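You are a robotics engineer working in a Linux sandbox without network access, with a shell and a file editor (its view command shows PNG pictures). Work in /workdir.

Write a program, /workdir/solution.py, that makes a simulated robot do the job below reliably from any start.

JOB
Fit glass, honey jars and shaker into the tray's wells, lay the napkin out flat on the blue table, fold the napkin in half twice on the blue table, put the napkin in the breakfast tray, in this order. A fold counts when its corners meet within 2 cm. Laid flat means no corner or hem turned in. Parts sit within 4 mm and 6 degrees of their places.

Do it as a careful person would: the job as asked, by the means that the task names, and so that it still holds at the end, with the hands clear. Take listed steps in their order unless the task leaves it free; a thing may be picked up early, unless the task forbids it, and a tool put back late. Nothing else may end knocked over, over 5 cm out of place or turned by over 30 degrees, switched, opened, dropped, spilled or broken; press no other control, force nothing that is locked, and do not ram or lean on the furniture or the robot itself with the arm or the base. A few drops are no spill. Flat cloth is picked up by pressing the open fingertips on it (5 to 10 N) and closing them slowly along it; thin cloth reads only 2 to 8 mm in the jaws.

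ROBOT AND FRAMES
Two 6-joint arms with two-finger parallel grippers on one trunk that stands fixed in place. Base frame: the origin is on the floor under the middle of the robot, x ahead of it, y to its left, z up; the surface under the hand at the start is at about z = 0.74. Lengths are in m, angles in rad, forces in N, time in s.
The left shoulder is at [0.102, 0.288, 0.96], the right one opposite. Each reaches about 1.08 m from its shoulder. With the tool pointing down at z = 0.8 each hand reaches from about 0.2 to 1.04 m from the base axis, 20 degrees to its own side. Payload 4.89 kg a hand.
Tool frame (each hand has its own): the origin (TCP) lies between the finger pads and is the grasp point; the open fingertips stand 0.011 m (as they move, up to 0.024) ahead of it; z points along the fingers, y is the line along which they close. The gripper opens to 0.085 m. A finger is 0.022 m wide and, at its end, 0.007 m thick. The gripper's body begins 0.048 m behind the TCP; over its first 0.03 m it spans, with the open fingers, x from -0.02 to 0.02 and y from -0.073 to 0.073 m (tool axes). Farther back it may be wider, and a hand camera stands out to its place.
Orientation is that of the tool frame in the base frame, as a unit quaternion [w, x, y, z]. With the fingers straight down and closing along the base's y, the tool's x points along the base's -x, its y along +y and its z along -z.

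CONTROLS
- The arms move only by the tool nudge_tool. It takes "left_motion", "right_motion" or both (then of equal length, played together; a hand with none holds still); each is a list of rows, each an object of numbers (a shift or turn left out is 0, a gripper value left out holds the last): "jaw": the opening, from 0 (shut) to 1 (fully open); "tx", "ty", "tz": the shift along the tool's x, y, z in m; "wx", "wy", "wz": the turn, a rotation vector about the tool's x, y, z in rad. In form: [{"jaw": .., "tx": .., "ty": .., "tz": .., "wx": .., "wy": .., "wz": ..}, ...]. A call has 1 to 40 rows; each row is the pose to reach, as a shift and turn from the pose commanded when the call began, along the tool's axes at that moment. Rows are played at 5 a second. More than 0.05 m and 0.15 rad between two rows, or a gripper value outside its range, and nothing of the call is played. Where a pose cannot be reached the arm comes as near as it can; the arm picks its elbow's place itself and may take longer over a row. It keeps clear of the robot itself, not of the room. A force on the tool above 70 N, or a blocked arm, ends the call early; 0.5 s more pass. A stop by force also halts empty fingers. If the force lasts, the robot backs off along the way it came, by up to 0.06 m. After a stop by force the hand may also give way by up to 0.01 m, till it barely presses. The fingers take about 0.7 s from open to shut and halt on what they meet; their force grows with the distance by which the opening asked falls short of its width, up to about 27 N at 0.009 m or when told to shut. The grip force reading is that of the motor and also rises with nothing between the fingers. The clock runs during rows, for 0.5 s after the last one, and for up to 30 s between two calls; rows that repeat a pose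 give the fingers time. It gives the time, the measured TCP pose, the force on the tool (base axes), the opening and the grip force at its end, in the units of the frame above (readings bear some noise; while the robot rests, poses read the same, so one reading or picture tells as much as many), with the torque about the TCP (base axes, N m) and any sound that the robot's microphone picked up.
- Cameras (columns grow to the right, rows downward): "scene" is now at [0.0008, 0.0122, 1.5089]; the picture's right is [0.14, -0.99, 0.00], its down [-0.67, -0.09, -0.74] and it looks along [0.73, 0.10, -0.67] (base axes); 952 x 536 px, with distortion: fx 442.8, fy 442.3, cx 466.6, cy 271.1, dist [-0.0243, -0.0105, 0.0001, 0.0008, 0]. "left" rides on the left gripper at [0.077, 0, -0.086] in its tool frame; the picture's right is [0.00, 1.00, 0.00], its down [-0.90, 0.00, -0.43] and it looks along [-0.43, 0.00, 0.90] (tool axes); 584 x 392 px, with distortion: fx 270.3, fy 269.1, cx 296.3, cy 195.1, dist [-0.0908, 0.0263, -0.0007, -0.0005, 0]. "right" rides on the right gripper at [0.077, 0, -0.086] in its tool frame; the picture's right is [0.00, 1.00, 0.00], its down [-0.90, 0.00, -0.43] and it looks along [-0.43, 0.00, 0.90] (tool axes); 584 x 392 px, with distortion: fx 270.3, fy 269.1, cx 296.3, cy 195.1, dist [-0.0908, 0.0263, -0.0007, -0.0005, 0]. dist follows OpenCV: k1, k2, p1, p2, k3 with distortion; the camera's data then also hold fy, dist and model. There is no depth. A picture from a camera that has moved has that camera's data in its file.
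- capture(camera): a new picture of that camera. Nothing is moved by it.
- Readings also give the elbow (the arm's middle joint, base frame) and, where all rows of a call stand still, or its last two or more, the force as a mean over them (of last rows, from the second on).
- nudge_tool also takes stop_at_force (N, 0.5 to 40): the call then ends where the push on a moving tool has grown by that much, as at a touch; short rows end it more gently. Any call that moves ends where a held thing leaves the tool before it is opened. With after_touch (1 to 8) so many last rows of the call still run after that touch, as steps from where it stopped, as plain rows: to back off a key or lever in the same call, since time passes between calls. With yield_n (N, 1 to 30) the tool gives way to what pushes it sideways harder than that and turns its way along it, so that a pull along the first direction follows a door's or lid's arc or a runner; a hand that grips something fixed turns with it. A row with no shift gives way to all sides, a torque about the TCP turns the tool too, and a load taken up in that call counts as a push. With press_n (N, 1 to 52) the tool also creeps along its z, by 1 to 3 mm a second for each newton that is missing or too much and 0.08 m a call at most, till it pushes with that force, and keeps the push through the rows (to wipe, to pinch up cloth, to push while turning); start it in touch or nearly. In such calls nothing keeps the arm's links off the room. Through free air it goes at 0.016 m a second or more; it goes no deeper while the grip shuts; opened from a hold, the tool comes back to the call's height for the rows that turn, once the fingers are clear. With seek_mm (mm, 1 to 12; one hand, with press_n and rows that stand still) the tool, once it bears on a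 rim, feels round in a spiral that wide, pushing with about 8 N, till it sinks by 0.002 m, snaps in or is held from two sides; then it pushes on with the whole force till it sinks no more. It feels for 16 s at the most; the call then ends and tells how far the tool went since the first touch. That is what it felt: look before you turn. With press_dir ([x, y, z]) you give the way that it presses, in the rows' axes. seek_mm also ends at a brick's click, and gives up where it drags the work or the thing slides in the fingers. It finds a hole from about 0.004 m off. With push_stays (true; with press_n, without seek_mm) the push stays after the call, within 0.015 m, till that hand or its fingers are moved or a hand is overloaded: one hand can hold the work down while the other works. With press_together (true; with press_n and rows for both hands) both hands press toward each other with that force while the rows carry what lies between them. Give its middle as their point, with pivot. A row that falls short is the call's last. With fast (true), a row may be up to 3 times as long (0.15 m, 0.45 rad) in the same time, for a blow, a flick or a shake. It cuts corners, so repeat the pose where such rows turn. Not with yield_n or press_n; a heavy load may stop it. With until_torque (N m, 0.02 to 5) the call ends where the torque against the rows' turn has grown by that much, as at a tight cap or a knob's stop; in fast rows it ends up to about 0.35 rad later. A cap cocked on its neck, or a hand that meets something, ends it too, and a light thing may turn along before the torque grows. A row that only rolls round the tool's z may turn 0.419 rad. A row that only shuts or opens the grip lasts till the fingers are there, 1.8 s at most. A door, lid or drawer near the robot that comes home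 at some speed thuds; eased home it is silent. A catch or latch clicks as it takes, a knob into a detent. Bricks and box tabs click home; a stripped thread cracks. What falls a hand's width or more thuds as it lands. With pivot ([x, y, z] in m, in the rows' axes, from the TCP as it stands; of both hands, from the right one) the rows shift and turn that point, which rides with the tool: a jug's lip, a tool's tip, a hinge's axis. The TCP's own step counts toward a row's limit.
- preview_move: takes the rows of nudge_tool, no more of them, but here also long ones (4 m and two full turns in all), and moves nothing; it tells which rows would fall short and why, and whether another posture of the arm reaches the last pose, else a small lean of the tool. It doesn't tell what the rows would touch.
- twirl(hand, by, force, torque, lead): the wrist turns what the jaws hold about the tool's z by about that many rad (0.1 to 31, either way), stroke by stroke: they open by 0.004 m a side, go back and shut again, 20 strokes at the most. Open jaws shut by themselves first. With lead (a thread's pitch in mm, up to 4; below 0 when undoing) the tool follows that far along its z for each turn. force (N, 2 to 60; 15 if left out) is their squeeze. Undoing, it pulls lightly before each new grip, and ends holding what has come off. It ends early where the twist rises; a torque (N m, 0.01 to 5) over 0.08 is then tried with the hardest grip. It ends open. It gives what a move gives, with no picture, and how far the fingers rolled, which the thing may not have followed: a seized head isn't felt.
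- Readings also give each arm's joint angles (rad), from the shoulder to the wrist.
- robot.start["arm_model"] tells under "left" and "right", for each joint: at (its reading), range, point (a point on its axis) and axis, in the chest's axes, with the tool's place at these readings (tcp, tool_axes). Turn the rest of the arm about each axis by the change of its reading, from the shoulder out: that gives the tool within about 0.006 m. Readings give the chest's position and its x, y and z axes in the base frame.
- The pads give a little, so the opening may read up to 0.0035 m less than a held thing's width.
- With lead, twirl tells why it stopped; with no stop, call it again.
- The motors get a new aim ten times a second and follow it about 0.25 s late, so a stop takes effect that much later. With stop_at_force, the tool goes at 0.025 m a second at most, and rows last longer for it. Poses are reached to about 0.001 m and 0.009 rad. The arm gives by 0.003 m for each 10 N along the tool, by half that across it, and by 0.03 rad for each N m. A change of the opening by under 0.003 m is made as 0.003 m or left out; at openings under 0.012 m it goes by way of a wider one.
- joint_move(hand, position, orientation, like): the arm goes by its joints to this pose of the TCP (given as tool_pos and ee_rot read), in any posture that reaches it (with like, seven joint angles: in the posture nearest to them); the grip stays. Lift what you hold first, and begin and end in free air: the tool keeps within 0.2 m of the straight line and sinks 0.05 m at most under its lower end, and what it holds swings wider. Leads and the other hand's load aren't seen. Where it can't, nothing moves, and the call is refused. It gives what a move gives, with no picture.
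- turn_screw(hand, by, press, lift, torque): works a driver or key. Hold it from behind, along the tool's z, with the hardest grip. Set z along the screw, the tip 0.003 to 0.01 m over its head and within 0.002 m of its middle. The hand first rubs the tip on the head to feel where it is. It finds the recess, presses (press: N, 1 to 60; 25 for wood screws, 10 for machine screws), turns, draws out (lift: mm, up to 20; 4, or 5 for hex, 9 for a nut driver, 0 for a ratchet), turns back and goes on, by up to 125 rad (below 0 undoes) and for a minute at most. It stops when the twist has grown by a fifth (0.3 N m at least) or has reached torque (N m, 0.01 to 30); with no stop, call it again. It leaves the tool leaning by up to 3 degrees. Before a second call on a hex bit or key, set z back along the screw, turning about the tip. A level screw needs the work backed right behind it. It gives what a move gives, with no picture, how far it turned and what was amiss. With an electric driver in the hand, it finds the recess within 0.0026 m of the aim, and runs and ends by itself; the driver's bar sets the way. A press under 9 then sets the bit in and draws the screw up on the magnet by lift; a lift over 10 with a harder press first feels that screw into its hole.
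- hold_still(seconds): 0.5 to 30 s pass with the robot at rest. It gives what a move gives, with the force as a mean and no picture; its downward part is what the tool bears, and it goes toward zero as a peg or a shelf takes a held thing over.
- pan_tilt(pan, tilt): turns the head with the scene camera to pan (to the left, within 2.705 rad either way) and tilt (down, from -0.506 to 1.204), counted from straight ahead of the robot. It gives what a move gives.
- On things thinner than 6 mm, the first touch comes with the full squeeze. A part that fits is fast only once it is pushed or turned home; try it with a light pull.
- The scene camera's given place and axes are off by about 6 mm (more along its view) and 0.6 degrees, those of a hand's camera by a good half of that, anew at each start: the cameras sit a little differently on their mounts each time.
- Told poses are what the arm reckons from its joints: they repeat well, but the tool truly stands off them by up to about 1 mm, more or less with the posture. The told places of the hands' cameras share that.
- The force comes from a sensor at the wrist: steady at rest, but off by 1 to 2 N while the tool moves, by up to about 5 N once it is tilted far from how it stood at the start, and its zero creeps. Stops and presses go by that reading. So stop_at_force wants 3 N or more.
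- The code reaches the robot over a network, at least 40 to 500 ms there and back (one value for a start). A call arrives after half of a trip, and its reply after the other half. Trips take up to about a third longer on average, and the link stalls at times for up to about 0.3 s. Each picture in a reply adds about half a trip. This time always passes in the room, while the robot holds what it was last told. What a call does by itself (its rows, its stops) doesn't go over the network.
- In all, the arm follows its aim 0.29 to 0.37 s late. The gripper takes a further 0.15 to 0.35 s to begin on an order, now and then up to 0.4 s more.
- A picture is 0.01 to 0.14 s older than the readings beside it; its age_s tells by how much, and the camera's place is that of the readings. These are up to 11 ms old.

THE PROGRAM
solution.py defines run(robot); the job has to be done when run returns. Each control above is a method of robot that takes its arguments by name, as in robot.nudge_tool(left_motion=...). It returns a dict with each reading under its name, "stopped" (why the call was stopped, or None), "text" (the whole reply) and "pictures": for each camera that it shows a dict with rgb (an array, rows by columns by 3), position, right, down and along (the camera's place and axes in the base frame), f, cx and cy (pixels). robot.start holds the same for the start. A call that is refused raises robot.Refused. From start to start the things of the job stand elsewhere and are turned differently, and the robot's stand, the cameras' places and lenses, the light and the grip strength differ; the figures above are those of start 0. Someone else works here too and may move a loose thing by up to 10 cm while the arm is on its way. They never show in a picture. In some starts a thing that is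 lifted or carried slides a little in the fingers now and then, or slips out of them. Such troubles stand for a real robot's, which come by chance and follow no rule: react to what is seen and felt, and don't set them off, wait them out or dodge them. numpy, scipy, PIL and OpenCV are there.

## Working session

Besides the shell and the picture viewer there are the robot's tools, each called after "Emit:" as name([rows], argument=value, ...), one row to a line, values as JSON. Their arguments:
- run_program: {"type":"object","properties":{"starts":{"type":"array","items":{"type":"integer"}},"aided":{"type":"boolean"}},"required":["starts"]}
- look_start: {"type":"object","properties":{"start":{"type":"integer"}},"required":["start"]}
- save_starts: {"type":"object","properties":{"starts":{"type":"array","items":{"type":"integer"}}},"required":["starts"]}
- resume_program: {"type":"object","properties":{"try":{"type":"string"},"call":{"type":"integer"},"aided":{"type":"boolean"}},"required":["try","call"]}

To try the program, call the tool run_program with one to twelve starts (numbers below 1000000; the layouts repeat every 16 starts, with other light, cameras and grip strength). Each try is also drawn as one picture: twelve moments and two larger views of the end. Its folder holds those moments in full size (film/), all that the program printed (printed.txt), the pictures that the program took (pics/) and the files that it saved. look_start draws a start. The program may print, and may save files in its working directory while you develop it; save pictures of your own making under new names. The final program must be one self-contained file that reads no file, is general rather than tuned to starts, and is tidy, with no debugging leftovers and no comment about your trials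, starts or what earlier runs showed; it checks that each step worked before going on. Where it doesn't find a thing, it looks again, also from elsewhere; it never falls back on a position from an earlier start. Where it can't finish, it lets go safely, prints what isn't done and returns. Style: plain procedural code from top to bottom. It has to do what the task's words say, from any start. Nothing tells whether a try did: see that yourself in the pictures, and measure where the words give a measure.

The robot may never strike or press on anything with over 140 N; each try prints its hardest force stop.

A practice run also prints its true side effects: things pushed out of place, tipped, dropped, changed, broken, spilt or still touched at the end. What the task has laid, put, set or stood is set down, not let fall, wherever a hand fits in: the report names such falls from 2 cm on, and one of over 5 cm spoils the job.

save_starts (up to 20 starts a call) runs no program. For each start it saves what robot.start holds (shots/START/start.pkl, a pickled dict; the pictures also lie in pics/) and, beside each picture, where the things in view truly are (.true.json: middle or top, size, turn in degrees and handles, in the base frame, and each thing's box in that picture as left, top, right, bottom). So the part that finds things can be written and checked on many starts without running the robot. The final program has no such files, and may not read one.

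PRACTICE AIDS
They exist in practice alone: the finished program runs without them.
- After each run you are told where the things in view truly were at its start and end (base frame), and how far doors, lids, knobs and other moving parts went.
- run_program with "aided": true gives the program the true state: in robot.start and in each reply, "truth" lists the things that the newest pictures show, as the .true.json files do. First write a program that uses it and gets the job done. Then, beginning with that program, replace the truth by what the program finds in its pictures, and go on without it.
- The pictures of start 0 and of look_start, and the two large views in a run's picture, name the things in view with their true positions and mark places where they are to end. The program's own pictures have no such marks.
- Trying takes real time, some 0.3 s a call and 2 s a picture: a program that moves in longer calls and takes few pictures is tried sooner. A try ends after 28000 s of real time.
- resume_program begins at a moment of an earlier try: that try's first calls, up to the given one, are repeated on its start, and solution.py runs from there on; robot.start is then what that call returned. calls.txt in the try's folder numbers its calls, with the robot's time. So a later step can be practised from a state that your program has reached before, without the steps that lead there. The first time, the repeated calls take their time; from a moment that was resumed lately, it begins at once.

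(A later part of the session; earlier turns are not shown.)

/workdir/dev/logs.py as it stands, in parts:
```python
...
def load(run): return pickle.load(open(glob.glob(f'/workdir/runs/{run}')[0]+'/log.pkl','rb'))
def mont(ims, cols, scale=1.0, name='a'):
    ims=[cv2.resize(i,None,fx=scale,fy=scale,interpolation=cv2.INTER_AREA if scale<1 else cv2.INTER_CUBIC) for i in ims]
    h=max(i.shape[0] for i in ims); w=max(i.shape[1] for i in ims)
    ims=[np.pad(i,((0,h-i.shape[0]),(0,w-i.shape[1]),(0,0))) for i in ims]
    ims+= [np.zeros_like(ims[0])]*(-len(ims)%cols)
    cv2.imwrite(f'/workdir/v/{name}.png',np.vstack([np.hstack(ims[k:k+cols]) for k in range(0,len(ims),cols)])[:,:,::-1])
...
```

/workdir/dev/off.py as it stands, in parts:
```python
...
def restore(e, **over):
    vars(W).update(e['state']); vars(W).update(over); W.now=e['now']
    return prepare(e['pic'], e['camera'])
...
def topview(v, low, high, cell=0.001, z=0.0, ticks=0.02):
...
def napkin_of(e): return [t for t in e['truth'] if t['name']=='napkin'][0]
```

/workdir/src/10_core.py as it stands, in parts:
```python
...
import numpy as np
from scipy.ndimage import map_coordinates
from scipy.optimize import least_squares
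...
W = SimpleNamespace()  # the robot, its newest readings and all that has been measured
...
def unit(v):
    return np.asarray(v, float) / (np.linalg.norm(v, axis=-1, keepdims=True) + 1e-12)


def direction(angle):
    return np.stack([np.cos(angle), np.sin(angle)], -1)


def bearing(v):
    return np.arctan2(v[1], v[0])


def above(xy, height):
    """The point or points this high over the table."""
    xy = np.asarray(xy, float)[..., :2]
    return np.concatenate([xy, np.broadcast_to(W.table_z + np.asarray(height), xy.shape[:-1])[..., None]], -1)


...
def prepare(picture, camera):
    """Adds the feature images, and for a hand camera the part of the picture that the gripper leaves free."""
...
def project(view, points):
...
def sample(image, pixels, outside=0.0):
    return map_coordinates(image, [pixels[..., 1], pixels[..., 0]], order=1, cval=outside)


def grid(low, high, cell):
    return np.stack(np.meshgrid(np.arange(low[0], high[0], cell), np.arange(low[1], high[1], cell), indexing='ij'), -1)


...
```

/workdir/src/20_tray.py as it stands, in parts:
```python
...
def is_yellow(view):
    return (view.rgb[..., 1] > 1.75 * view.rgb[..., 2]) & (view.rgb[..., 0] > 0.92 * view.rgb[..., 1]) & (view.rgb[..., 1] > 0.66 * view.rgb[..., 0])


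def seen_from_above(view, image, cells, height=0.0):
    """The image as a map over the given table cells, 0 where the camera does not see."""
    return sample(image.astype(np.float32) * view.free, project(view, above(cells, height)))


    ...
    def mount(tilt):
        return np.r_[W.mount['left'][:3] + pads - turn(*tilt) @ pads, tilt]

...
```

```bash
cd /workdir; cat src/50_handling.py src/90_run.py; cat dev/mk.sh dev/res.sh dev/wrap.py dev/v.sh dev/off.py; cat dev/cl.py
```

```text
# ---------------------------------------------------------------- handling cloth

def swung(heading, swing=(0.0, 0.0)):
    """The attitude with this heading whose fingers are swung from the vertical by a vector in the table's plane."""
    return attitude(heading, direction(heading) @ swing, direction(heading + np.pi / 2) @ swing)


def tips_over(xy, R, opening, height):
    """The tool pose that has the lowest edge of the fingertips this high over xy."""
    lowest = 0.011 * abs(R[2, 0]) + (opening / 2 + 0.004) * abs(R[2, 1])
    return above(xy, height + lowest) - fingertip(opening) * R[:, 2], R


def press_and_set(hand, openings, force):
    p, R = pose(hand)
    return play({hand: [(p, R, opening) for opening in openings]}, press_n=force, press_dir=list(map(float, -R[2])))


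def pinch(hand, xy, R, opening, force=7, step=0.004):
    """Presses the open fingertips on the cloth and closes them; returns the thickness that they hold."""
    move(**{hand: [(*tips_over(xy, R, opening, height), opening) for height in (0.06, 0.02, 0.005)]})
    press_and_set(hand, [opening] * 3 + list(np.arange(opening - step, 0.003, -step)) + [0.0, 0.0], force)
    return width(hand)


# ---------------------------------------------------------------- the job

def get_ready(robot):
    """Calibrates the cameras and measures table and tray."""
    W.robot, W.now = robot, dict(robot.start)
    W.shoulder = {hand: np.add(W.now['chest position'], robot.start['arm_model'][hand]['point'][0]) for hand in SIDE}
    W.mount = {camera: np.zeros(6) for camera in ('left', 'right', 'scene')}
    W.gain, W.table_z, W.filled, W.loose = {}, 0.74, [], []
    move(right=(above([0.68, -0.15], 0.28), attitude(np.pi), FULL_OPEN), left=(above([0.68, 0.3], 0.28), attitude(np.pi), FULL_OPEN))
    for hand in SIDE:
        balance_colours(hand)
        calibrate_on_fingers(hand)
    move(right=(above([0.48, -0.5], 0.3), attitude(np.pi)), left=(above([0.5, 0.45], 0.3), attitude(np.pi)))
    for pan in (None, 0.1, -0.2, 0.4):
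        if pan is not None:
            W.now.update(robot.pan_tilt(pan=pan, tilt=0.75))
        balance_colours('scene')
        W.table = find_table(take_picture('scene'))
        if W.table is not None:
            return calibrate_on_tray()
    raise GiveUp('the blue table was not found')
#!/bin/bash
cd /workdir; cat src/*.py dev/wrap.py "$@" > solution.py; python3 -c "import ast;ast.parse(open('solution.py').read())"; date
#!/bin/bash
# res.sh RUN CALL main.py : build solution.py with W restored from that moment
cd /workdir
python3 - "$1" "$2" > /tmp/state.py <<'P'
import sys,pickle,base64
S=pickle.load(open(f'/workdir/runs/{sys.argv[1]}/states.pkl','rb')); k=max(c for c in S if c<=int(sys.argv[2]))
st=S[k]; st['calls']=int(sys.argv[2])
print('import base64 as _b\ndef restore(robot):\n    vars(W).update(_pk.loads(_b.b64decode(%r))); W.robot, W.now, W.cloth = robot, dict(robot.start), True; W.filled=[0,1,2,3]; W.truth=robot.start.get("truth")'%base64.b64encode(pickle.dumps(st)))
P
shift; shift
dev/mk.sh /tmp/state.py dev/cl.py "$@"


# ===== development wrapper
import pickle as _pk, time as _tm, traceback as _tb
LOG = []; _LF = open('dev.txt', 'w'); W.truth = None
def dbg(*a):
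    _LF.write(' '.join(str(np.round(x, 4).tolist()) if isinstance(x, (np.ndarray, np.floating)) else str(x) for x in a) + '\n'); _LF.flush()
def _state(): return _pk.loads(_pk.dumps({k: x for k, x in vars(W).items() if k not in ('robot', 'now', 'truth')}))
def _who():
    return '<'.join(f.name for f in _tb.extract_stack()[::-1] if f.name not in ('_who', 'take_picture', 'play', 'move', 'run', '_main', 'view_from', '_traced') and f.filename.endswith('solution.py'))[:60]
def _truth():
    out = []
    for t in W.truth or []:
        if t['name'] == 'napkin': out.append(f"napkin open {t['lies_open']} top {t['top_z']} corners {t['own_corners']}")
        elif 'foot_top_z' in t and not W.__dict__.get('cloth'): out.append(f"{t['name'][:5]} {t['centre'][:2]} z {t['foot_top_z'][0]}" + (f" TILT {t['tilt']}" if t['tilt'] > 1 else ''))
    return '; '.join(out)
def take_picture(camera):
    r = W.robot.capture(camera=camera); W.truth = r.get('truth'); W.calls = W.__dict__.get('calls', 0) + 1
    LOG.append(dict(tag=_who(), camera=camera, pic=r['pictures'][camera], truth=W.truth, now={k: x for k, x in W.now.items() if k not in ('pictures', 'truth')}, state=_state()))
    dbg(f'[{W.calls}] PIC', len(LOG) - 1, camera, _who(), _truth())
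    return prepare(r['pictures'][camera], camera)
class _Spy:
    def __init__(s, r): s.r = r; s.start = r.start; s.Refused = r.Refused
    def __getattr__(s, name):
        f = getattr(s.r, name)
        if name == 'capture': return f
        def _traced(**kw):
            t = _tm.time(); r = f(**kw); W.calls = W.__dict__.get('calls', 0) + 1
            hs = [h for h in SIDE if h + '_motion' in kw]
            dbg(f'[{W.calls}]', name[:5], len(kw[hs[0] + '_motion']) if hs else '', _who().split('<')[0], 't', r.get('clock'), {k: v for k, v in kw.items() if 'motion' not in k} or '',
                *[f"{h[0]} {r[h + '_tool_pos']} w {r[h + '_width']}" for h in hs], (r['stopped'] or '')[:110], *[l for l in r['text'].split('\n') if 'sound' in l.lower() or 'heard' in l.lower()])
            STATES[W.calls] = _state()
            return r
        return _traced
STATES = {}
def run(robot):
    try:
        _main(_Spy(robot))
    except GiveUp as e:
        print('GIVEUP', e); dbg('GIVEUP', e)
    except Exception:
        print('CRASH', _tb.format_exc()[-300:]); dbg(_tb.format_exc())
    finally:
        _pk.dump(LOG, open('log.pkl', 'wb')); _pk.dump(STATES, open('states.pkl', 'wb'))
#!/bin/bash
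cd /workdir/dev; date; python3 see.py "$@"
import glob, sys, time
sys.path.insert(0,'/workdir/dev')
from logs import *
for f in sorted(glob.glob('/workdir/src/[1-8]*.py')): exec(open(f).read())
def restore(e, **over):
    vars(W).update(e['state']); vars(W).update(over); W.now=e['now']
    return prepare(e['pic'], e['camera'])
NAMES={'juice glass': 'glass', 'honey jar': 'honey jar', 'salt shaker': 'shaker'}
def items_of(e): return [(NAMES[t['name']], np.array(t['centre'][:2]), t['foot_top_z'][0], t['tilt']) for t in e['truth'] if t['name'] in NAMES]
def topview(v, low, high, cell=0.001, z=0.0, ticks=0.02):
    cells=grid(low,high,cell); px=project(v,above(cells,z))
    im=np.stack([sample(v.rgb[...,k]*(0.4+0.6*v.free),px) for k in range(3)],-1)
    im=np.ascontiguousarray(np.clip(im*230/np.percentile(im,99.5),0,255).astype(np.uint8)[::-1,::-1])
    to=lambda p:(int(round((high[1]-p[1])/cell)),int(round((high[0]-p[0])/cell)))
    if ticks:
        for x in np.arange(np.ceil(low[0]/ticks)*ticks,high[0],ticks): cv2.putText(im,'%.2f'%x,(0,to((x,0))[1]+3),0,0.35,(255,255,255),1); cv2.line(im,(30,to((x,0))[1]),(40,to((x,0))[1]),(255,255,255))
        for y in np.arange(np.ceil(low[1]/ticks/2)*ticks*2,high[1],2*ticks): cv2.putText(im,'%.2f'%y,(to((0,y))[0]-12,10),0,0.35,(255,255,255),1); cv2.line(im,(to((0,y))[0],12),(to((0,y))[0],20),(255,255,255))
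    return im,to
def napkin_of(e): return [t for t in e['truth'] if t['name']=='napkin'][0]
def truth_napkin():
    return [t for t in W.truth or [] if t['name'] == 'napkin'][0]
def corners():
    return np.array(truth_napkin()['own_corners'])[:, :2]
def show(tag=''):
    t = [t for t in W.truth or [] if t['name'] == 'napkin']
    if t: print(tag, W.calls, 'open', t[0]['lies_open'], 'top', t[0]['top_z'], t[0]['own_corners'])
def overview(y=-0.08, x=0.74):
    move(right=(above([x, y], 0.38), attitude(np.pi, 0.1), FULL_OPEN), left=(above([0.55, 0.42], 0.3), attitude(np.pi), FULL_OPEN))
    take_picture('right'); show('view')
def both(x, z, yl, yr, hl, hr, t):
    return tips_over([x, yl], swung(hl, (t, 0)), 0, z), tips_over([x, yr], swung(hr, (t, 0)), 0, z)
def carry(ws, step=0.03):
    return move(left=[w[0] for w in ws], right=[w[1] for w in ws], step=step)
def slide_on(go):
    B, C, D, A = corners()
    R = attitude(np.pi, -0.45)
    gl, gr = B + [-0.03, -0.04], C + [-0.03, 0.04]
    move(left=[(*tips_over(gl, R, 0.03, h), 0.03) for h in (0.15, 0.04, 0.005)], right=[(*tips_over(gr, R, 0.03, h), 0.03) for h in (0.15, 0.04, 0.005)])
    play({h: [(pose(h)[0] + np.r_[go, 0] * s, R, None) for s in np.r_[0, 0, 0, np.linspace(0, 1, 12)[1:], 1]] for h in SIDE}, press_n=4, press_dir=list(map(float, -R[2])))
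    rise(SIDE, 0.08)
def rigid(start, pivot, stations, step=0.03):
    """stations: (xy of pivot, turn, height)"""
    return move(step=step, **{h: [(np.r_[xy, 0] + turn(z=a) @ (p - np.r_[pivot, 0]) + z * UP, turn(z=a) @ R) for xy, a, z in stations] for h, (p, R) in start.items()})
def gaps():
    c = corners(); print('   gaps', [round(float(np.linalg.norm(c[i] - c[j])), 3) for i in range(4) for j in range(i)])
def sweep_pinch(edge, u, depth, w=0.04, force=5, stack=0.004):
    """near finger stays at depth behind the edge; far finger sweeps"""
    h = bearing(u) + np.pi / 2 * np.sign(u[0])
    def at(o):
        R = swung(h, -u * np.arcsin(min(0.3, stack / (o + 0.007))))
        return above(edge + u * (o / 2 - depth), stack / 2) - fingertip(o) * R[:, 2], R
    p, R = at(w)
    move(left=[(p + z * UP, R, w) for z in (0.06, 0.02, 0.005)])
    d = pose('left')[0] - p
    os = [w] * 3 + list(np.arange(w - 0.004, 0.003, -0.004)) + [0.0, 0.0]
    play({'left': [(at(max(o, 0.008))[0] + [0, 0, d[2]], at(max(o, 0.008))[1], o) for o in os]}, press_n=force, press_dir=list(map(float, -R[2])))
    return width('left')
def to_tray(spine):
    start = {'left': pose('left')}
    goal = tray_point(W.tray, -0.038, 0)
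    rigid(start, spine, [(spine + [0.06, 0], 0, 0.1), (spine + [0.12, 0], 0, 0.22)])
    take_picture('scene'); show('hang')
    move(left=tips_over(goal + [0, 0.14], swung(np.pi, (0, 0.4)), 0, 0.22), step=0.03)
    take_picture('left')
    p, R = tips_over(goal + [0, -0.08], swung(np.pi, (0.0, 0.6)), 0.0, 0.015)
    move(left=[(p + [0, 0.04, 0.025], R), (p, R)], step=0.02)
    set_jaws(left=0.025); rise(['left'], 0.12)
    move(left=(above(goal, 0.28), attitude(np.pi, -0.0), FULL_OPEN)); take_picture('left'); show('end'); gaps()
def carry_pair(pivot, stations, step=0.03, start=None):
    """stations: (xy of pivot, turn, height, forward swing); the fingertips keep their places"""
    ways = {}
    for h in SIDE:
        p, R = start[h]; tip = p + 0.0245 * R[:, 2] - np.r_[pivot, 0]; ways[h] = []
        for xy, a, z, t in stations:
            Q = turn(y=-t) @ turn(z=a) @ R
            ways[h].append((np.r_[xy, 0] + turn(z=a) @ tip + z * UP - 0.0245 * Q[:, 2], Q))
    return move(step=step, **ways)
```

```bash
cd /workdir; for f in c1 c3 c4 c5 m_items see; do echo "== $f"; cat dev/$f.py; done; ls runs; cat dev/logs.py
```

```text
== c1
def unpinch(hand, opening):
    press_and_set(hand, [opening / 2, opening, opening], 3); rise([hand], 0.03)
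def _main(robot):
    restore(robot)
    move(left=(above([0.7, 0.3], 0.25), pose('left')[1]))
    A, D = np.array([0.706, -0.003]), np.array([0.846, -0.227]); nD = unit([-0.45, 0.89])
    e, n = np.array([0.81, -0.58]), np.array([-0.58, -0.81])
    hA, hD = bearing(-e), bearing(-nD)
    move(right=(above(D, 0.2), attitude(hD), FULL_OPEN), left=(above(A + [0, 0.02], 0.15), attitude(hA), FULL_OPEN))
    move(left=(above(A + [0.01, -0.02], 0.05), attitude(hA)))
    take_picture('left')
    print('D', pinch('right', D + 0.02 * nD, attitude(hD), 0.026))
    for w in (0.03, 0.036, 0.044):
        got = pinch('left', A + (w / 2 + 0.008) * n + 0.013 * e, attitude(hA), w); print('A', w, got)
        take_picture('left')
        if got > 0.0018: break
        unpinch('left', w)
    rise(SIDE, 0.12)
    hl, hr = np.pi, 1.25 * np.pi
    y = -0.05
    carry([both(0.80, 0.38, y + 0.13, y - 0.13, hl, hr, 0.3), both(0.86, 0.385, y + 0.155, y - 0.155, hl, hr, 0.5)])
    take_picture('scene'); show('hang')
    yl, yr = y + 0.16, y - 0.16
    carry([both(1.0, 0.38, yl, yr, hl, hr, 0.9)])
    take_picture('scene'); show('far')
    carry([both(x, z, yl, yr, hl, hr, t) for x, z, t in ((0.95, 0.33, 0.75), (0.75, 0.14, 0.45), (0.66, 0.03, 0.3), (0.62, 0.02, 0.3), (0.52, 0.01, 0.3))])
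    take_picture('scene'); show('laid')
    set_jaws(left=0.04, right=0.04); rise(SIDE, 0.1)
    overview()
== c3
def _main(robot):
    restore(robot); take_picture("right")
    slide_on([0.14, -0.015])
    take_picture('scene')
    B, C, D, A = corners()
    ml, mr = (A + B) / 2, (C + D) / 2; u = unit(ml - mr); h = bearing(u)
    move(left=(above(ml, 0.15), attitude(h)), right=(above(mr, 0.15), attitude(h + np.pi)))
    print(pinch('left', ml - 0.013 * u, attitude(h), 0.05), pinch('right', mr + 0.013 * u, attitude(h + np.pi), 0.05))
    start = {k: pose(k) for k in SIDE}; mid = (ml + mr) / 2; a = np.pi / 2 - h
    carry_pair(mid, [(mid + [0.02, 0], 0, 0.12, 0.2), ([0.91, -0.02], a, 0.185, 0.55)], start=start)
    carry_pair(mid, [([0.71, -0.02], a, 0.025, 0.6), ([0.665, -0.02], a, 0.008, 0.6)], 0.02, start=start)
    set_jaws(left=0.012, right=0.012); rise(SIDE, 0.08)
    overview(); gaps()
    B, C, D, A = corners()
    far = (A + B + C + D) / 4; v = unit((A + B) - (C + D)); u = np.array([v[1], -v[0]]); near = far - 0.183 * u; h = bearing(u)
    RL, RR = attitude(h + np.pi, -0.05), attitude(h + np.pi, -0.55)
    move(left=(above(far + [0, 0.1], 0.15), RL), right=(above(near + [-0.05, -0.15], 0.15), RR))
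    print(pinch('left', far - 0.016 * u, RL, 0.06), pinch('right', near + 0.018 * u, RR, 0.06))
    start = {k: pose(k) for k in SIDE}; mid = (near + far) / 2; a = np.pi / 2 - h
    carry_pair(mid, [(mid, 0, 0.185, 0), (mid + [0.03, 0], a, 0.19, 0.2), ([0.92, 0.0], a, 0.185, 0.55)], start=start)
    take_picture('scene'); show('hang')
    carry_pair(mid, [([0.72, 0.0], a, 0.025, 0.6), ([0.68, 0.0], a, 0.01, 0.6)], 0.02, start=start)
    take_picture('scene'); show('laid')
    set_jaws(left=0.014, right=0.014); rise(SIDE, 0.08)
    overview(); gaps()
    move(right=(above([0.55, -0.4], 0.3), attitude(np.pi)))
    move(left=(above([0.70, 0.0], 0.13), attitude(np.pi, -0.2), FULL_OPEN)); take_picture('left')
== c4
def _main(robot):
    restore(robot)
    move(left=(above([0.70, 0.0], 0.1), attitude(np.pi / 2)))
    spine = np.array([0.658, 0.0])
    print(sweep_pinch(spine, np.array([-1.0, 0]), 0.032, 0.044))
    take_picture('left')
    to_tray(spine)
== c5
def _main(robot):
    restore(robot); take_picture('left')
    R = attitude(np.pi / 2)
    xy = np.array([0.80, 0.06])
    for f, w in ((3, 0.0), (8, 0.0), (18, 0.0), (10, 0.04)):
        c0 = corners()
        move(left=[(*tips_over(xy, R, w, h), w) for h in (0.04, 0.009)])
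        p, Q = pose('left')
        play({'left': [(p + [0, 0.012 * s, 0], Q, None) for s in (0, 0, 0, 0, 0, 0.25, 0.5, 0.75, 1, 1)]}, press_n=f)
        z = pose('left')[0][2]
        rise(['left'], 0.05); take_picture('left')
        print(f, w, 'z %.4f' % z, np.round((corners() - c0)[:, 1] * 1000))
        xy = xy + [0, 0.005]
    for (x, y), w, f, st in (((0.75, 0.0), 0.085, 10, 0.008), ((0.75, 0.04), 0.06, 20, 0.004), ((0.75, -0.04), 0.06, 4, 0.004), ((0.75, 0.0), 0.05, 10, 0.025)):
        print(w, f, st, pinch('left', [x, y], R, w, f, st))
        take_picture('left')
        press_and_set('left', list(np.linspace(0.01, w, 5)) + [w], f); rise(['left'], 0.06)
        take_picture('left'); gaps()
== m_items
def _main(robot):
    get_ready(robot); dbg('ready', W.mount['left'], W.mount['right'], W.tray, W.table_z, W.table)
    for well in range(4): fit_into_well(well)
    print('items done', W.now['clock'], W.calls)
== see
import sys, glob
from logs import *
run=sys.argv[1] if len(sys.argv)>1 and sys.argv[1]!='-' else sorted(glob.glob('/workdir/runs/*'))[-1].split('/')[-1]
L=load(run); idx=eval(sys.argv[2]) if len(sys.argv)>2 else range(len(L))
ims=[]
for i in idx:
    im=L[i]['pic']['rgb']
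    if L[i]['camera']=='scene': im=cv2.resize(im[110:430,300:777],(584,392),interpolation=cv2.INTER_CUBIC)
    im=np.clip(im.astype(np.float32)*min(2,200/np.percentile(im,99)),0,255).astype(np.uint8)
    ims.append(label(im,str(i)))
cols=int(sys.argv[3]) if len(sys.argv)>3 else 3
mont(ims,cols,float(sys.argv[4]) if len(sys.argv)>4 else 0.75); print(run,len(L))
002_start0
003_start0
004_start0
005_start0
006_start0
007_start0
008_start0
009_start0
010_start0
011_start0
012_start0
013_start0
014_start0
014_start1
014_start2
014_start3
015_start2
015_start4
015_start5
015_start6
015_start7
015_start8
016_start4
016_start5
016_start6
016_start7
016_start8
016_start9
017_start0
017_start10
017_start11
017_start12
017_start5
017_start9
018_start0
019_start0
020_start0
021_start0
022_start0
023_start0
024_start0
025_start0
026_start0
027_start0
import pickle, glob, sys, numpy as np, cv2
def load(run): return pickle.load(open(glob.glob(f'/workdir/runs/{run}')[0]+'/log.pkl','rb'))
def mont(ims, cols, scale=1.0, name='a'):
    ims=[cv2.resize(i,None,fx=scale,fy=scale,interpolation=cv2.INTER_AREA if scale<1 else cv2.INTER_CUBIC) for i in ims]
    h=max(i.shape[0] for i in ims); w=max(i.shape[1] for i in ims)
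    ims=[np.pad(i,((0,h-i.shape[0]),(0,w-i.shape[1]),(0,0))) for i in ims]
    ims+= [np.zeros_like(ims[0])]*(-len(ims)%cols)
    cv2.imwrite(f'/workdir/v/{name}.png',np.vstack([np.hstack(ims[k:k+cols]) for k in range(0,len(ims),cols)])[:,:,::-1])
def label(im,t):
    im=np.ascontiguousarray(im); cv2.putText(im,t,(4,22),0,0.7,(255,60,60),2); return im
```

View /workdir/start0/pics/000_scene.png

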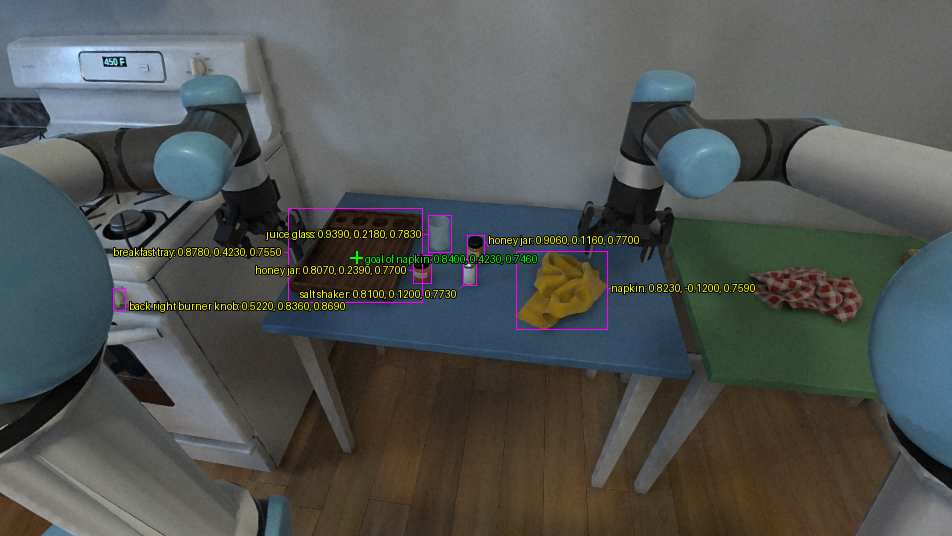

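```bash
cd /workdir/dev; cat > t9.py <<'E'
from off import *
for run in ('018_start0','019_start0','021_start0','022_start0','025_start0','027_start0'):
    L=load(run); print(run,[(i,e['camera'][0],e['tag'][:9]) for i,e in enumerate(L)])
print(napkin_of(L[0]))
E
python3 t9.py; ls ../runs/027_start0 ../shots | head -40
```

```text
018_start0 [(0, 'r', 'overview'), (1, 'l', ''), (2, 'r', ''), (3, 's', ''), (4, 's', ''), (5, 's', ''), (6, 'r', 'overview')]
019_start0 [(0, 'l', ''), (1, 'l', ''), (2, 'l', ''), (3, 'l', ''), (4, 's', ''), (5, 's', ''), (6, 's', ''), (7, 'r', 'overview')]
021_start0 [(0, 'r', ''), (1, 's', ''), (2, 's', ''), (3, 'r', 'overview'), (4, 's', ''), (5, 'l', ''), (6, 'r', ''), (7, 's', ''), (8, 's', ''), (9, 'r', 'overview')]
022_start0 [(0, 'r', ''), (1, 'l', ''), (2, 'l', ''), (3, 's', ''), (4, 's', ''), (5, 'l', ''), (6, 's', ''), (7, 'l', '')]
025_start0 [(0, 'r', ''), (1, 's', ''), (2, 'r', 'overview'), (3, 's', ''), (4, 's', ''), (5, 'r', 'overview'), (6, 'l', '')]
027_start0 [(0, 'l', ''), (1, 'l', ''), (2, 'l', ''), (3, 'l', ''), (4, 'l', ''), (5, 'l', ''), (6, 'l', ''), (7, 'l', ''), (8, 'l', ''), (9, 'l', ''), (10, 'l', ''), (11, 'l', ''), (12, 'l', '')]
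{'name': 'napkin', 'centre': [0.751, 0.003, 0.745], 'corners': [[0.658, 0.093, 0.742], [0.668, -0.091, 0.74], [0.836, -0.103, 0.741], [0.871, 0.065, 0.741]], 'top_z': 0.76, 'own_corners': [[0.827, 0.095, 0.741], [0.839, 0.094, 0.742], [0.871, 0.065, 0.741], [0.838, 0.093, 0.741]], 'lies_open': 0.27}
../runs/027_start0:
calls.txt
dev.txt
film
film.png
log.pkl
pics
printed.txt
solution.py
states.pkl

../shots:
0
1
10
11
12
13
14
15
2
3
4
5
6
7
8
9
```

```bash
cd /workdir/dev; cat > t9.py <<'E'
from off import *
ims=[]
e=load('018_start0')[0]; v=restore(e)
ims.append(topview(v,(0.66,-0.28),(0.98,0.04),0.0006)[0])
ims.append(cv2.resize(e['pic']['rgb'],None,fx=1.36,fy=1.36))
for run,i in (('021_start0',9),('025_start0',5)):
    e=load(run)[i]; v=restore(e); c=np.array(napkin_of(e)['centre'][:2])
    ims.append(topview(v,c-0.16,c+0.16,0.0006)[0]); print(napkin_of(e))
mont(ims,2)
E
python3 t9.py
```

```text
{'name': 'napkin', 'centre': [0.805, 0.002, 0.743], 'corners': [[0.893, 0.094, 0.741], [0.712, 0.101, 0.741], [0.715, -0.088, 0.743], [0.889, -0.088, 0.745]], 'top_z': 0.765, 'own_corners': [[0.711, -0.084, 0.741], [0.717, -0.086, 0.741], [0.729, -0.093, 0.741], [0.715, -0.088, 0.743]], 'lies_open': 0.26}
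{'name': 'napkin', 'centre': [0.751, 0.003, 0.745], 'corners': [[0.658, 0.093, 0.742], [0.668, -0.091, 0.74], [0.836, -0.103, 0.741], [0.871, 0.065, 0.741]], 'top_z': 0.76, 'own_corners': [[0.827, 0.095, 0.741], [0.839, 0.094, 0.742], [0.871, 0.065, 0.741], [0.838, 0.093, 0.741]], 'lies_open': 0.27}
```

View /workdir/v/a.png

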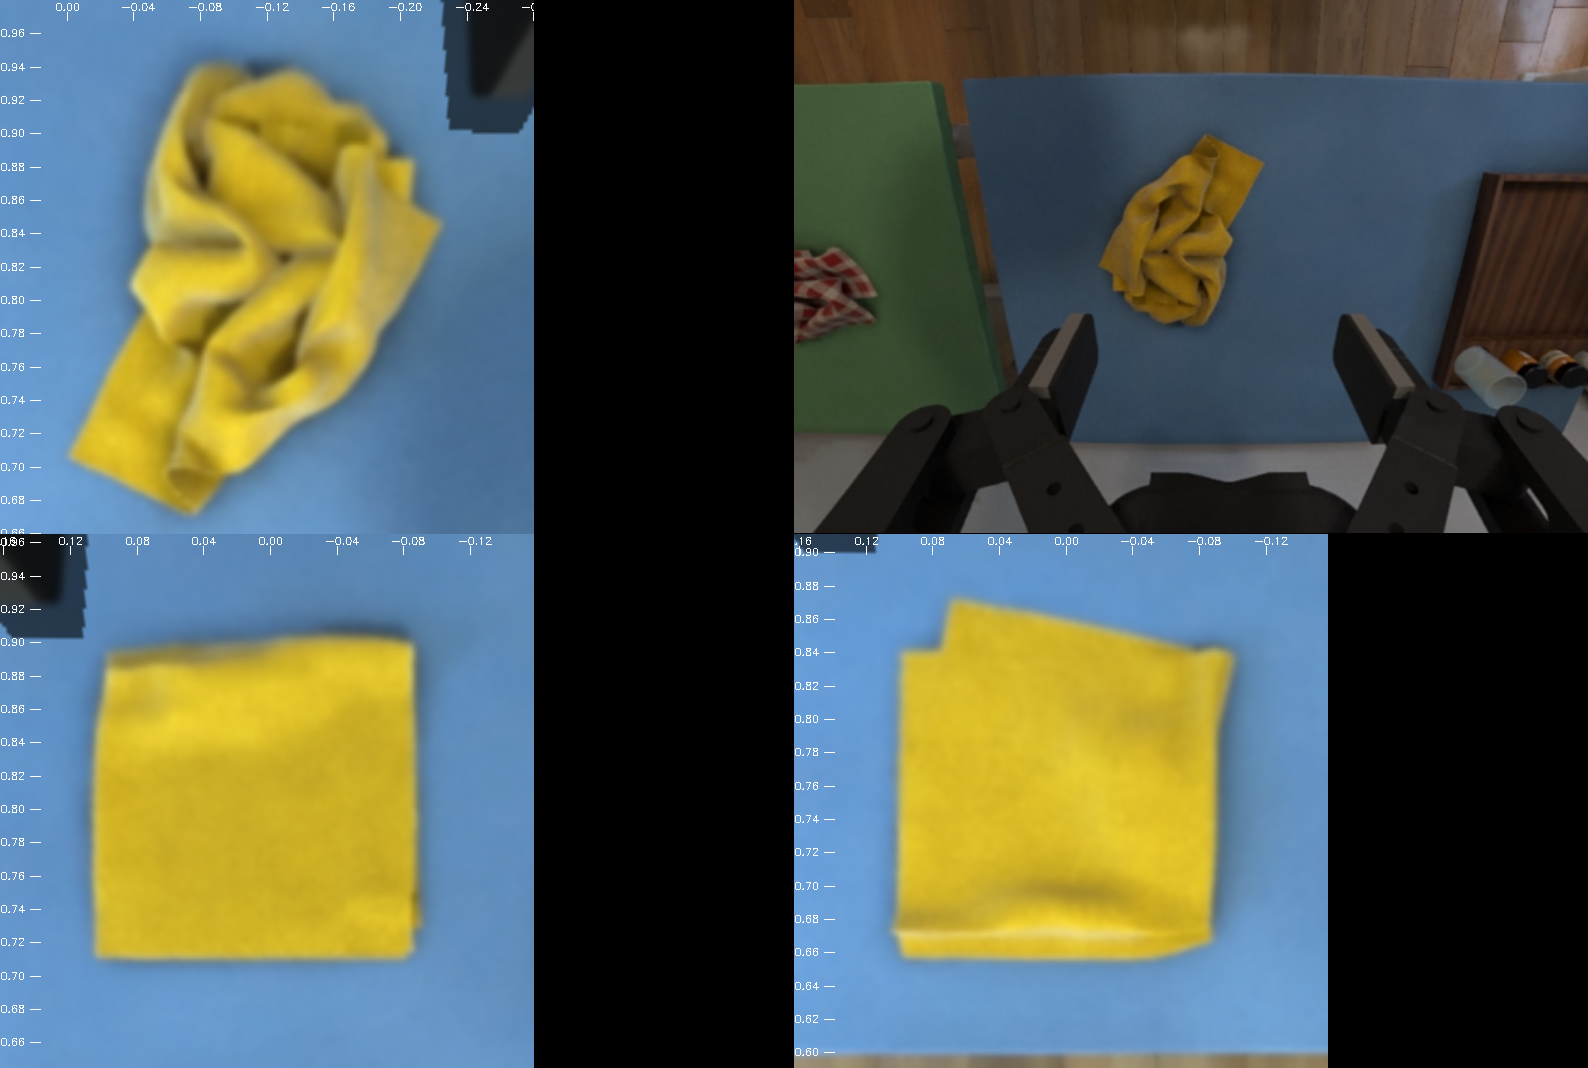

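```bash
cd /workdir; cat > src/40_outline.py <<'E'


# ---------------------------------------------------------------- seeing the napkin

NAPKIN_SIDE = 0.372


def cross(a, b):
    return a[..., 0] * b[..., 1] - a[..., 1] * b[..., 0]


def left_of(v):
    return np.stack([-v[..., 1], v[..., 0]], -1)


def napkin_outline(view, height=0.002):
    """The napkin's outline on the table, anticlockwise and a point each millimetre; None unless all of it is in sight."""
    cells = grid(W.table[0] + 0.002, W.table[1], 0.004)
    yellow = cv2.morphologyEx((seen_from_above(view, is_yellow(view), cells, height) > 0.5).astype(np.uint8), cv2.MORPH_OPEN, np.ones((3, 3)))
    count, labels, stats, _ = cv2.connectedComponentsWithStats(yellow)
    if count < 2 or stats[1:, 4].max() < 400:
        return None
    patch = cells[labels == 1 + stats[1:, 4].argmax()]
    W.napkin = patch.mean(0)
    cells = grid(np.maximum(patch.min(0) - 0.02, W.table[0] + 0.002), patch.max(0) + 0.02, 0.001)
    near_yellow = cv2.dilate(is_yellow(view).astype(np.uint8), np.ones((5, 5)))
    cloth = seen_from_above(view, near_yellow * np.minimum(view.colour[..., 1] - view.colour[..., 2], 0.8), cells, height) > 0.4
    contours = cv2.findContours(cloth.astype(np.uint8), cv2.RETR_EXTERNAL, cv2.CHAIN_APPROX_NONE)[0]
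    rim = max(contours, key=cv2.contourArea)[:, 0]
    rim = gaussian_filter1d(cells[rim[:, 1], rim[:, 0]], 1.5, axis=0, mode='wrap')
    rim = rim if area(rim) > 0 else rim[::-1]
    run = np.r_[0, np.cumsum(np.linalg.norm(np.diff(rim, axis=0), axis=1))]
    rim = np.stack([np.interp(np.arange(0, run[-1], 0.001), run, axis) for axis in rim.T], -1)
    beside = rim - 0.005 * left_of(unit(np.gradient(rim, axis=0)))
    return rim if sample(view.free, project(view, above(beside, height))).min() > 0.5 else None


def area(outline):
    return cross(outline, np.roll(outline, -1, 0)).sum() / 2


def straight_line(points):
    """A point of the line through the points, its direction from first to last, and how far they stray from it."""
    middle = points.mean(0)
    along = np.linalg.svd(points - middle, full_matrices=False)[2][0]
    along *= np.sign(along @ (points[-1] - points[0]))
    return middle, along, abs(cross(along, points - middle)).max()


def meeting_point(first, second):
    return first[0] + first[1] * cross(second[0] - first[0], second[1]) / cross(first[1], second[1])


def hem_corners(view, outline):
    """The outline's sharp, square and smooth corners, best first.

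    Each has its tip, the way that the outline leaves it (ahead) and came to it (back), and its flaw, low for a true one.
    """
    step = np.roll(outline, -10, 0) - outline
    bend = cross(unit(np.roll(step, 10, 0)), unit(step))
    bend = np.arctan2(bend, (unit(np.roll(step, 10, 0)) * unit(step)).sum(1))
    corners = []
    for k in np.flatnonzero((bend > 0.7) & (bend == maximum_filter1d(bend, 21, mode='wrap'))):
        ahead, back = (straight_line(outline.take(k + s * np.arange(5, 23), 0, mode='wrap')) for s in (1, -1))
        if cross(ahead[1], back[1]) < 0.7:
            continue
        tip = meeting_point(ahead, back)
        inside = tip + grid((0.005, 0.005), (0.022, 0.022), 0.002) @ np.array([ahead[1], back[1]])
        shading = sample(view.colour[..., 0], project(view, above(inside, 0.002))).std()
        parts = np.array([abs(ahead[1] @ back[1]) / 0.25, np.linalg.norm(outline - tip, axis=1).min() / 0.003, max(ahead[2], back[2]) / 0.001, shading / 0.06])
        inward = bearing(ahead[1] + back[1])
        corners.append(SimpleNamespace(tip=tip, ahead=direction(inward - np.pi / 4), back=direction(inward + np.pi / 4), flaw=parts.sum(), parts=parts))
    return sorted(corners, key=lambda corner: corner.flaw)


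def quadrangle(outline):
    """The corners of the four straight sides that fit the outline: near right, far right, far left, near left."""
    box = cv2.boxPoints(cv2.minAreaRect(outline.astype(np.float32) * 1000)).astype(float) / 1000
    box = box[np.argsort([bearing(corner - box.mean(0)) for corner in box])]
    for _ in range(2):
        nearest = [np.linalg.norm(outline - corner, axis=1).argmin() for corner in box]
        sides = []
        for first, last in zip(nearest, np.roll(nearest, -1)):
            length = (last - first) % len(outline)
            sides.append(straight_line(outline.take(first + np.arange(length // 10, 9 * length // 10 + 2), 0, mode='wrap')))
        box = np.array([meeting_point(sides[k - 1], sides[k]) for k in range(4)])
    return box


def misshape(outline, box):
    """How far the outline strays from the four sides, or their corners from it."""
    sides = unit(np.roll(box, -1, 0) - box)
    inside = cross(sides, outline[:, None] - box).min(1)
    return max(abs(inside).max(), np.linalg.norm(outline[:, None] - box, axis=2).min(0).max() - 0.002)


def side_lengths(box):
    return np.linalg.norm(np.roll(box, -1, 0) - box, axis=1)
E
sed -i 's/^from scipy.ndimage import map_coordinates/from scipy.ndimage import gaussian_filter1d, map_coordinates, maximum_filter1d/' src/10_core.py
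cd dev; cat > t9.py <<'E'
from off import *
import pickle
np.set_printoptions(precision=3,suppress=True,linewidth=200)
e=load('018_start0')[0]; v=restore(e); W.table[0,0]=0.61
o=napkin_outline(v)
for c in hem_corners(v,o): print(c.tip,c.ahead,round(c.flaw,2),c.parts)
for run,i in (('018_start0',6),('019_start0',7),('021_start0',3),('021_start0',9),('025_start0',2),('025_start0',5),('022_start0',7)):
    e=load(run)[i]; v=restore(e); W.table[0,0]=0.61; o=napkin_outline(v)
    if o is None: print(run,i,None); continue
    b=quadrangle(o); print(run,i,b.ravel(),side_lengths(b),'mis %.4f'%misshape(o,b),'area %.3f'%(area(o)/0.372**2)); print('    ',np.array(napkin_of(e)['own_corners'])[:,:2].ravel())
for s in range(0,16,3):
    S=pickle.load(open(f'../shots/{s}/start.pkl','rb')); W.now=S; W.mount['right']=np.zeros(6); W.gain['right']=np.ones(3,np.float32)
    v=prepare(S['pictures']['right'],'right'); o=napkin_outline(v)
    print(s, None if o is None else [(c.tip,round(float(c.flaw),1)) for c in hem_corners(v,o)[:4]])
E
python3 t9.py
```

```text
[ 0.706 -0.003] [-0.426 -0.905] 1.73 [0.185 0.817 0.319 0.411]
[ 0.843 -0.222] [0.566 0.824] 3.21 [1.114 0.304 1.581 0.21 ]
[ 0.671 -0.075] [ 0.837 -0.547] 3.64 [1.177 0.785 0.245 1.436]
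018_start0 6 [ 0.612 -0.248  0.962 -0.285  0.871 -0.116  0.612 -0.191] [0.352 0.192 0.27  0.056] mis 0.0806 area 0.229
     [ 0.81  -0.149  0.817 -0.234  0.565 -0.215  0.776 -0.184]
019_start0 7 [ 0.612 -0.216  0.863 -0.208  0.859  0.159  0.612  0.151] [0.252 0.367 0.247 0.367] mis 0.0034 area 0.661
     [ 0.857  0.158  0.865 -0.213  0.6   -0.223  0.598  0.148]
021_start0 3 [ 0.697 -0.217  0.887 -0.216  0.887  0.158  0.695  0.159] [0.19  0.374 0.192 0.377] mis 0.0050 area 0.518
     [ 0.703  0.158  0.701 -0.217  0.698 -0.221  0.699  0.156]
021_start0 9 [ 0.711 -0.089  0.905 -0.085  0.889  0.101  0.711  0.105] [0.194 0.186 0.179 0.194] mis 0.0056 area 0.253
     [ 0.711 -0.084  0.717 -0.086  0.729 -0.093  0.715 -0.088]
025_start0 2 [ 0.651 -0.205  0.836 -0.206  0.84   0.171  0.653  0.17 ] [0.185 0.378 0.187 0.375] mis 0.0023 area 0.506
     [ 0.839  0.169  0.837 -0.206  0.836 -0.21   0.836  0.168]
025_start0 5 [ 0.658 -0.086  0.837 -0.094  0.876  0.088  0.657  0.104] [0.179 0.187 0.219 0.19 ] mis 0.0213 area 0.264
     [0.827 0.095 0.839 0.094 0.871 0.065 0.838 0.093]
022_start0 7 None
0 [(array([0.704, 0.   ]), 1.7), (array([ 0.838, -0.215]), 2.6), (array([ 0.947, -0.065]), 3.7), (array([ 0.673, -0.066]), 3.7)]
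3 [(array([ 0.708, -0.002]), 2.0), (array([ 0.847, -0.224]), 2.4), (array([ 0.959, -0.072]), 3.5), (array([ 0.676, -0.07 ]), 4.2)]
6 [(array([ 0.7  , -0.002]), 1.7), (array([ 0.836, -0.222]), 2.9), (array([ 0.954, -0.071]), 3.5), (array([ 0.669, -0.068]), 3.7)]
9 [(array([ 0.706, -0.003]), 1.6), (array([ 0.842, -0.219]), 2.6), (array([ 0.675, -0.069]), 4.0), (array([ 0.889, -0.204]), 4.7)]
12 [(array([ 0.706, -0.006]), 2.0), (array([ 0.843, -0.224]), 2.8), (array([ 0.676, -0.072]), 3.4), (array([ 0.962, -0.073]), 4.0)]
15 [(array([ 0.706, -0.001]), 2.1), (array([ 0.843, -0.218]), 2.6), (array([ 0.677, -0.066]), 4.9), (array([ 0.891, -0.203]), 5.0)]
```

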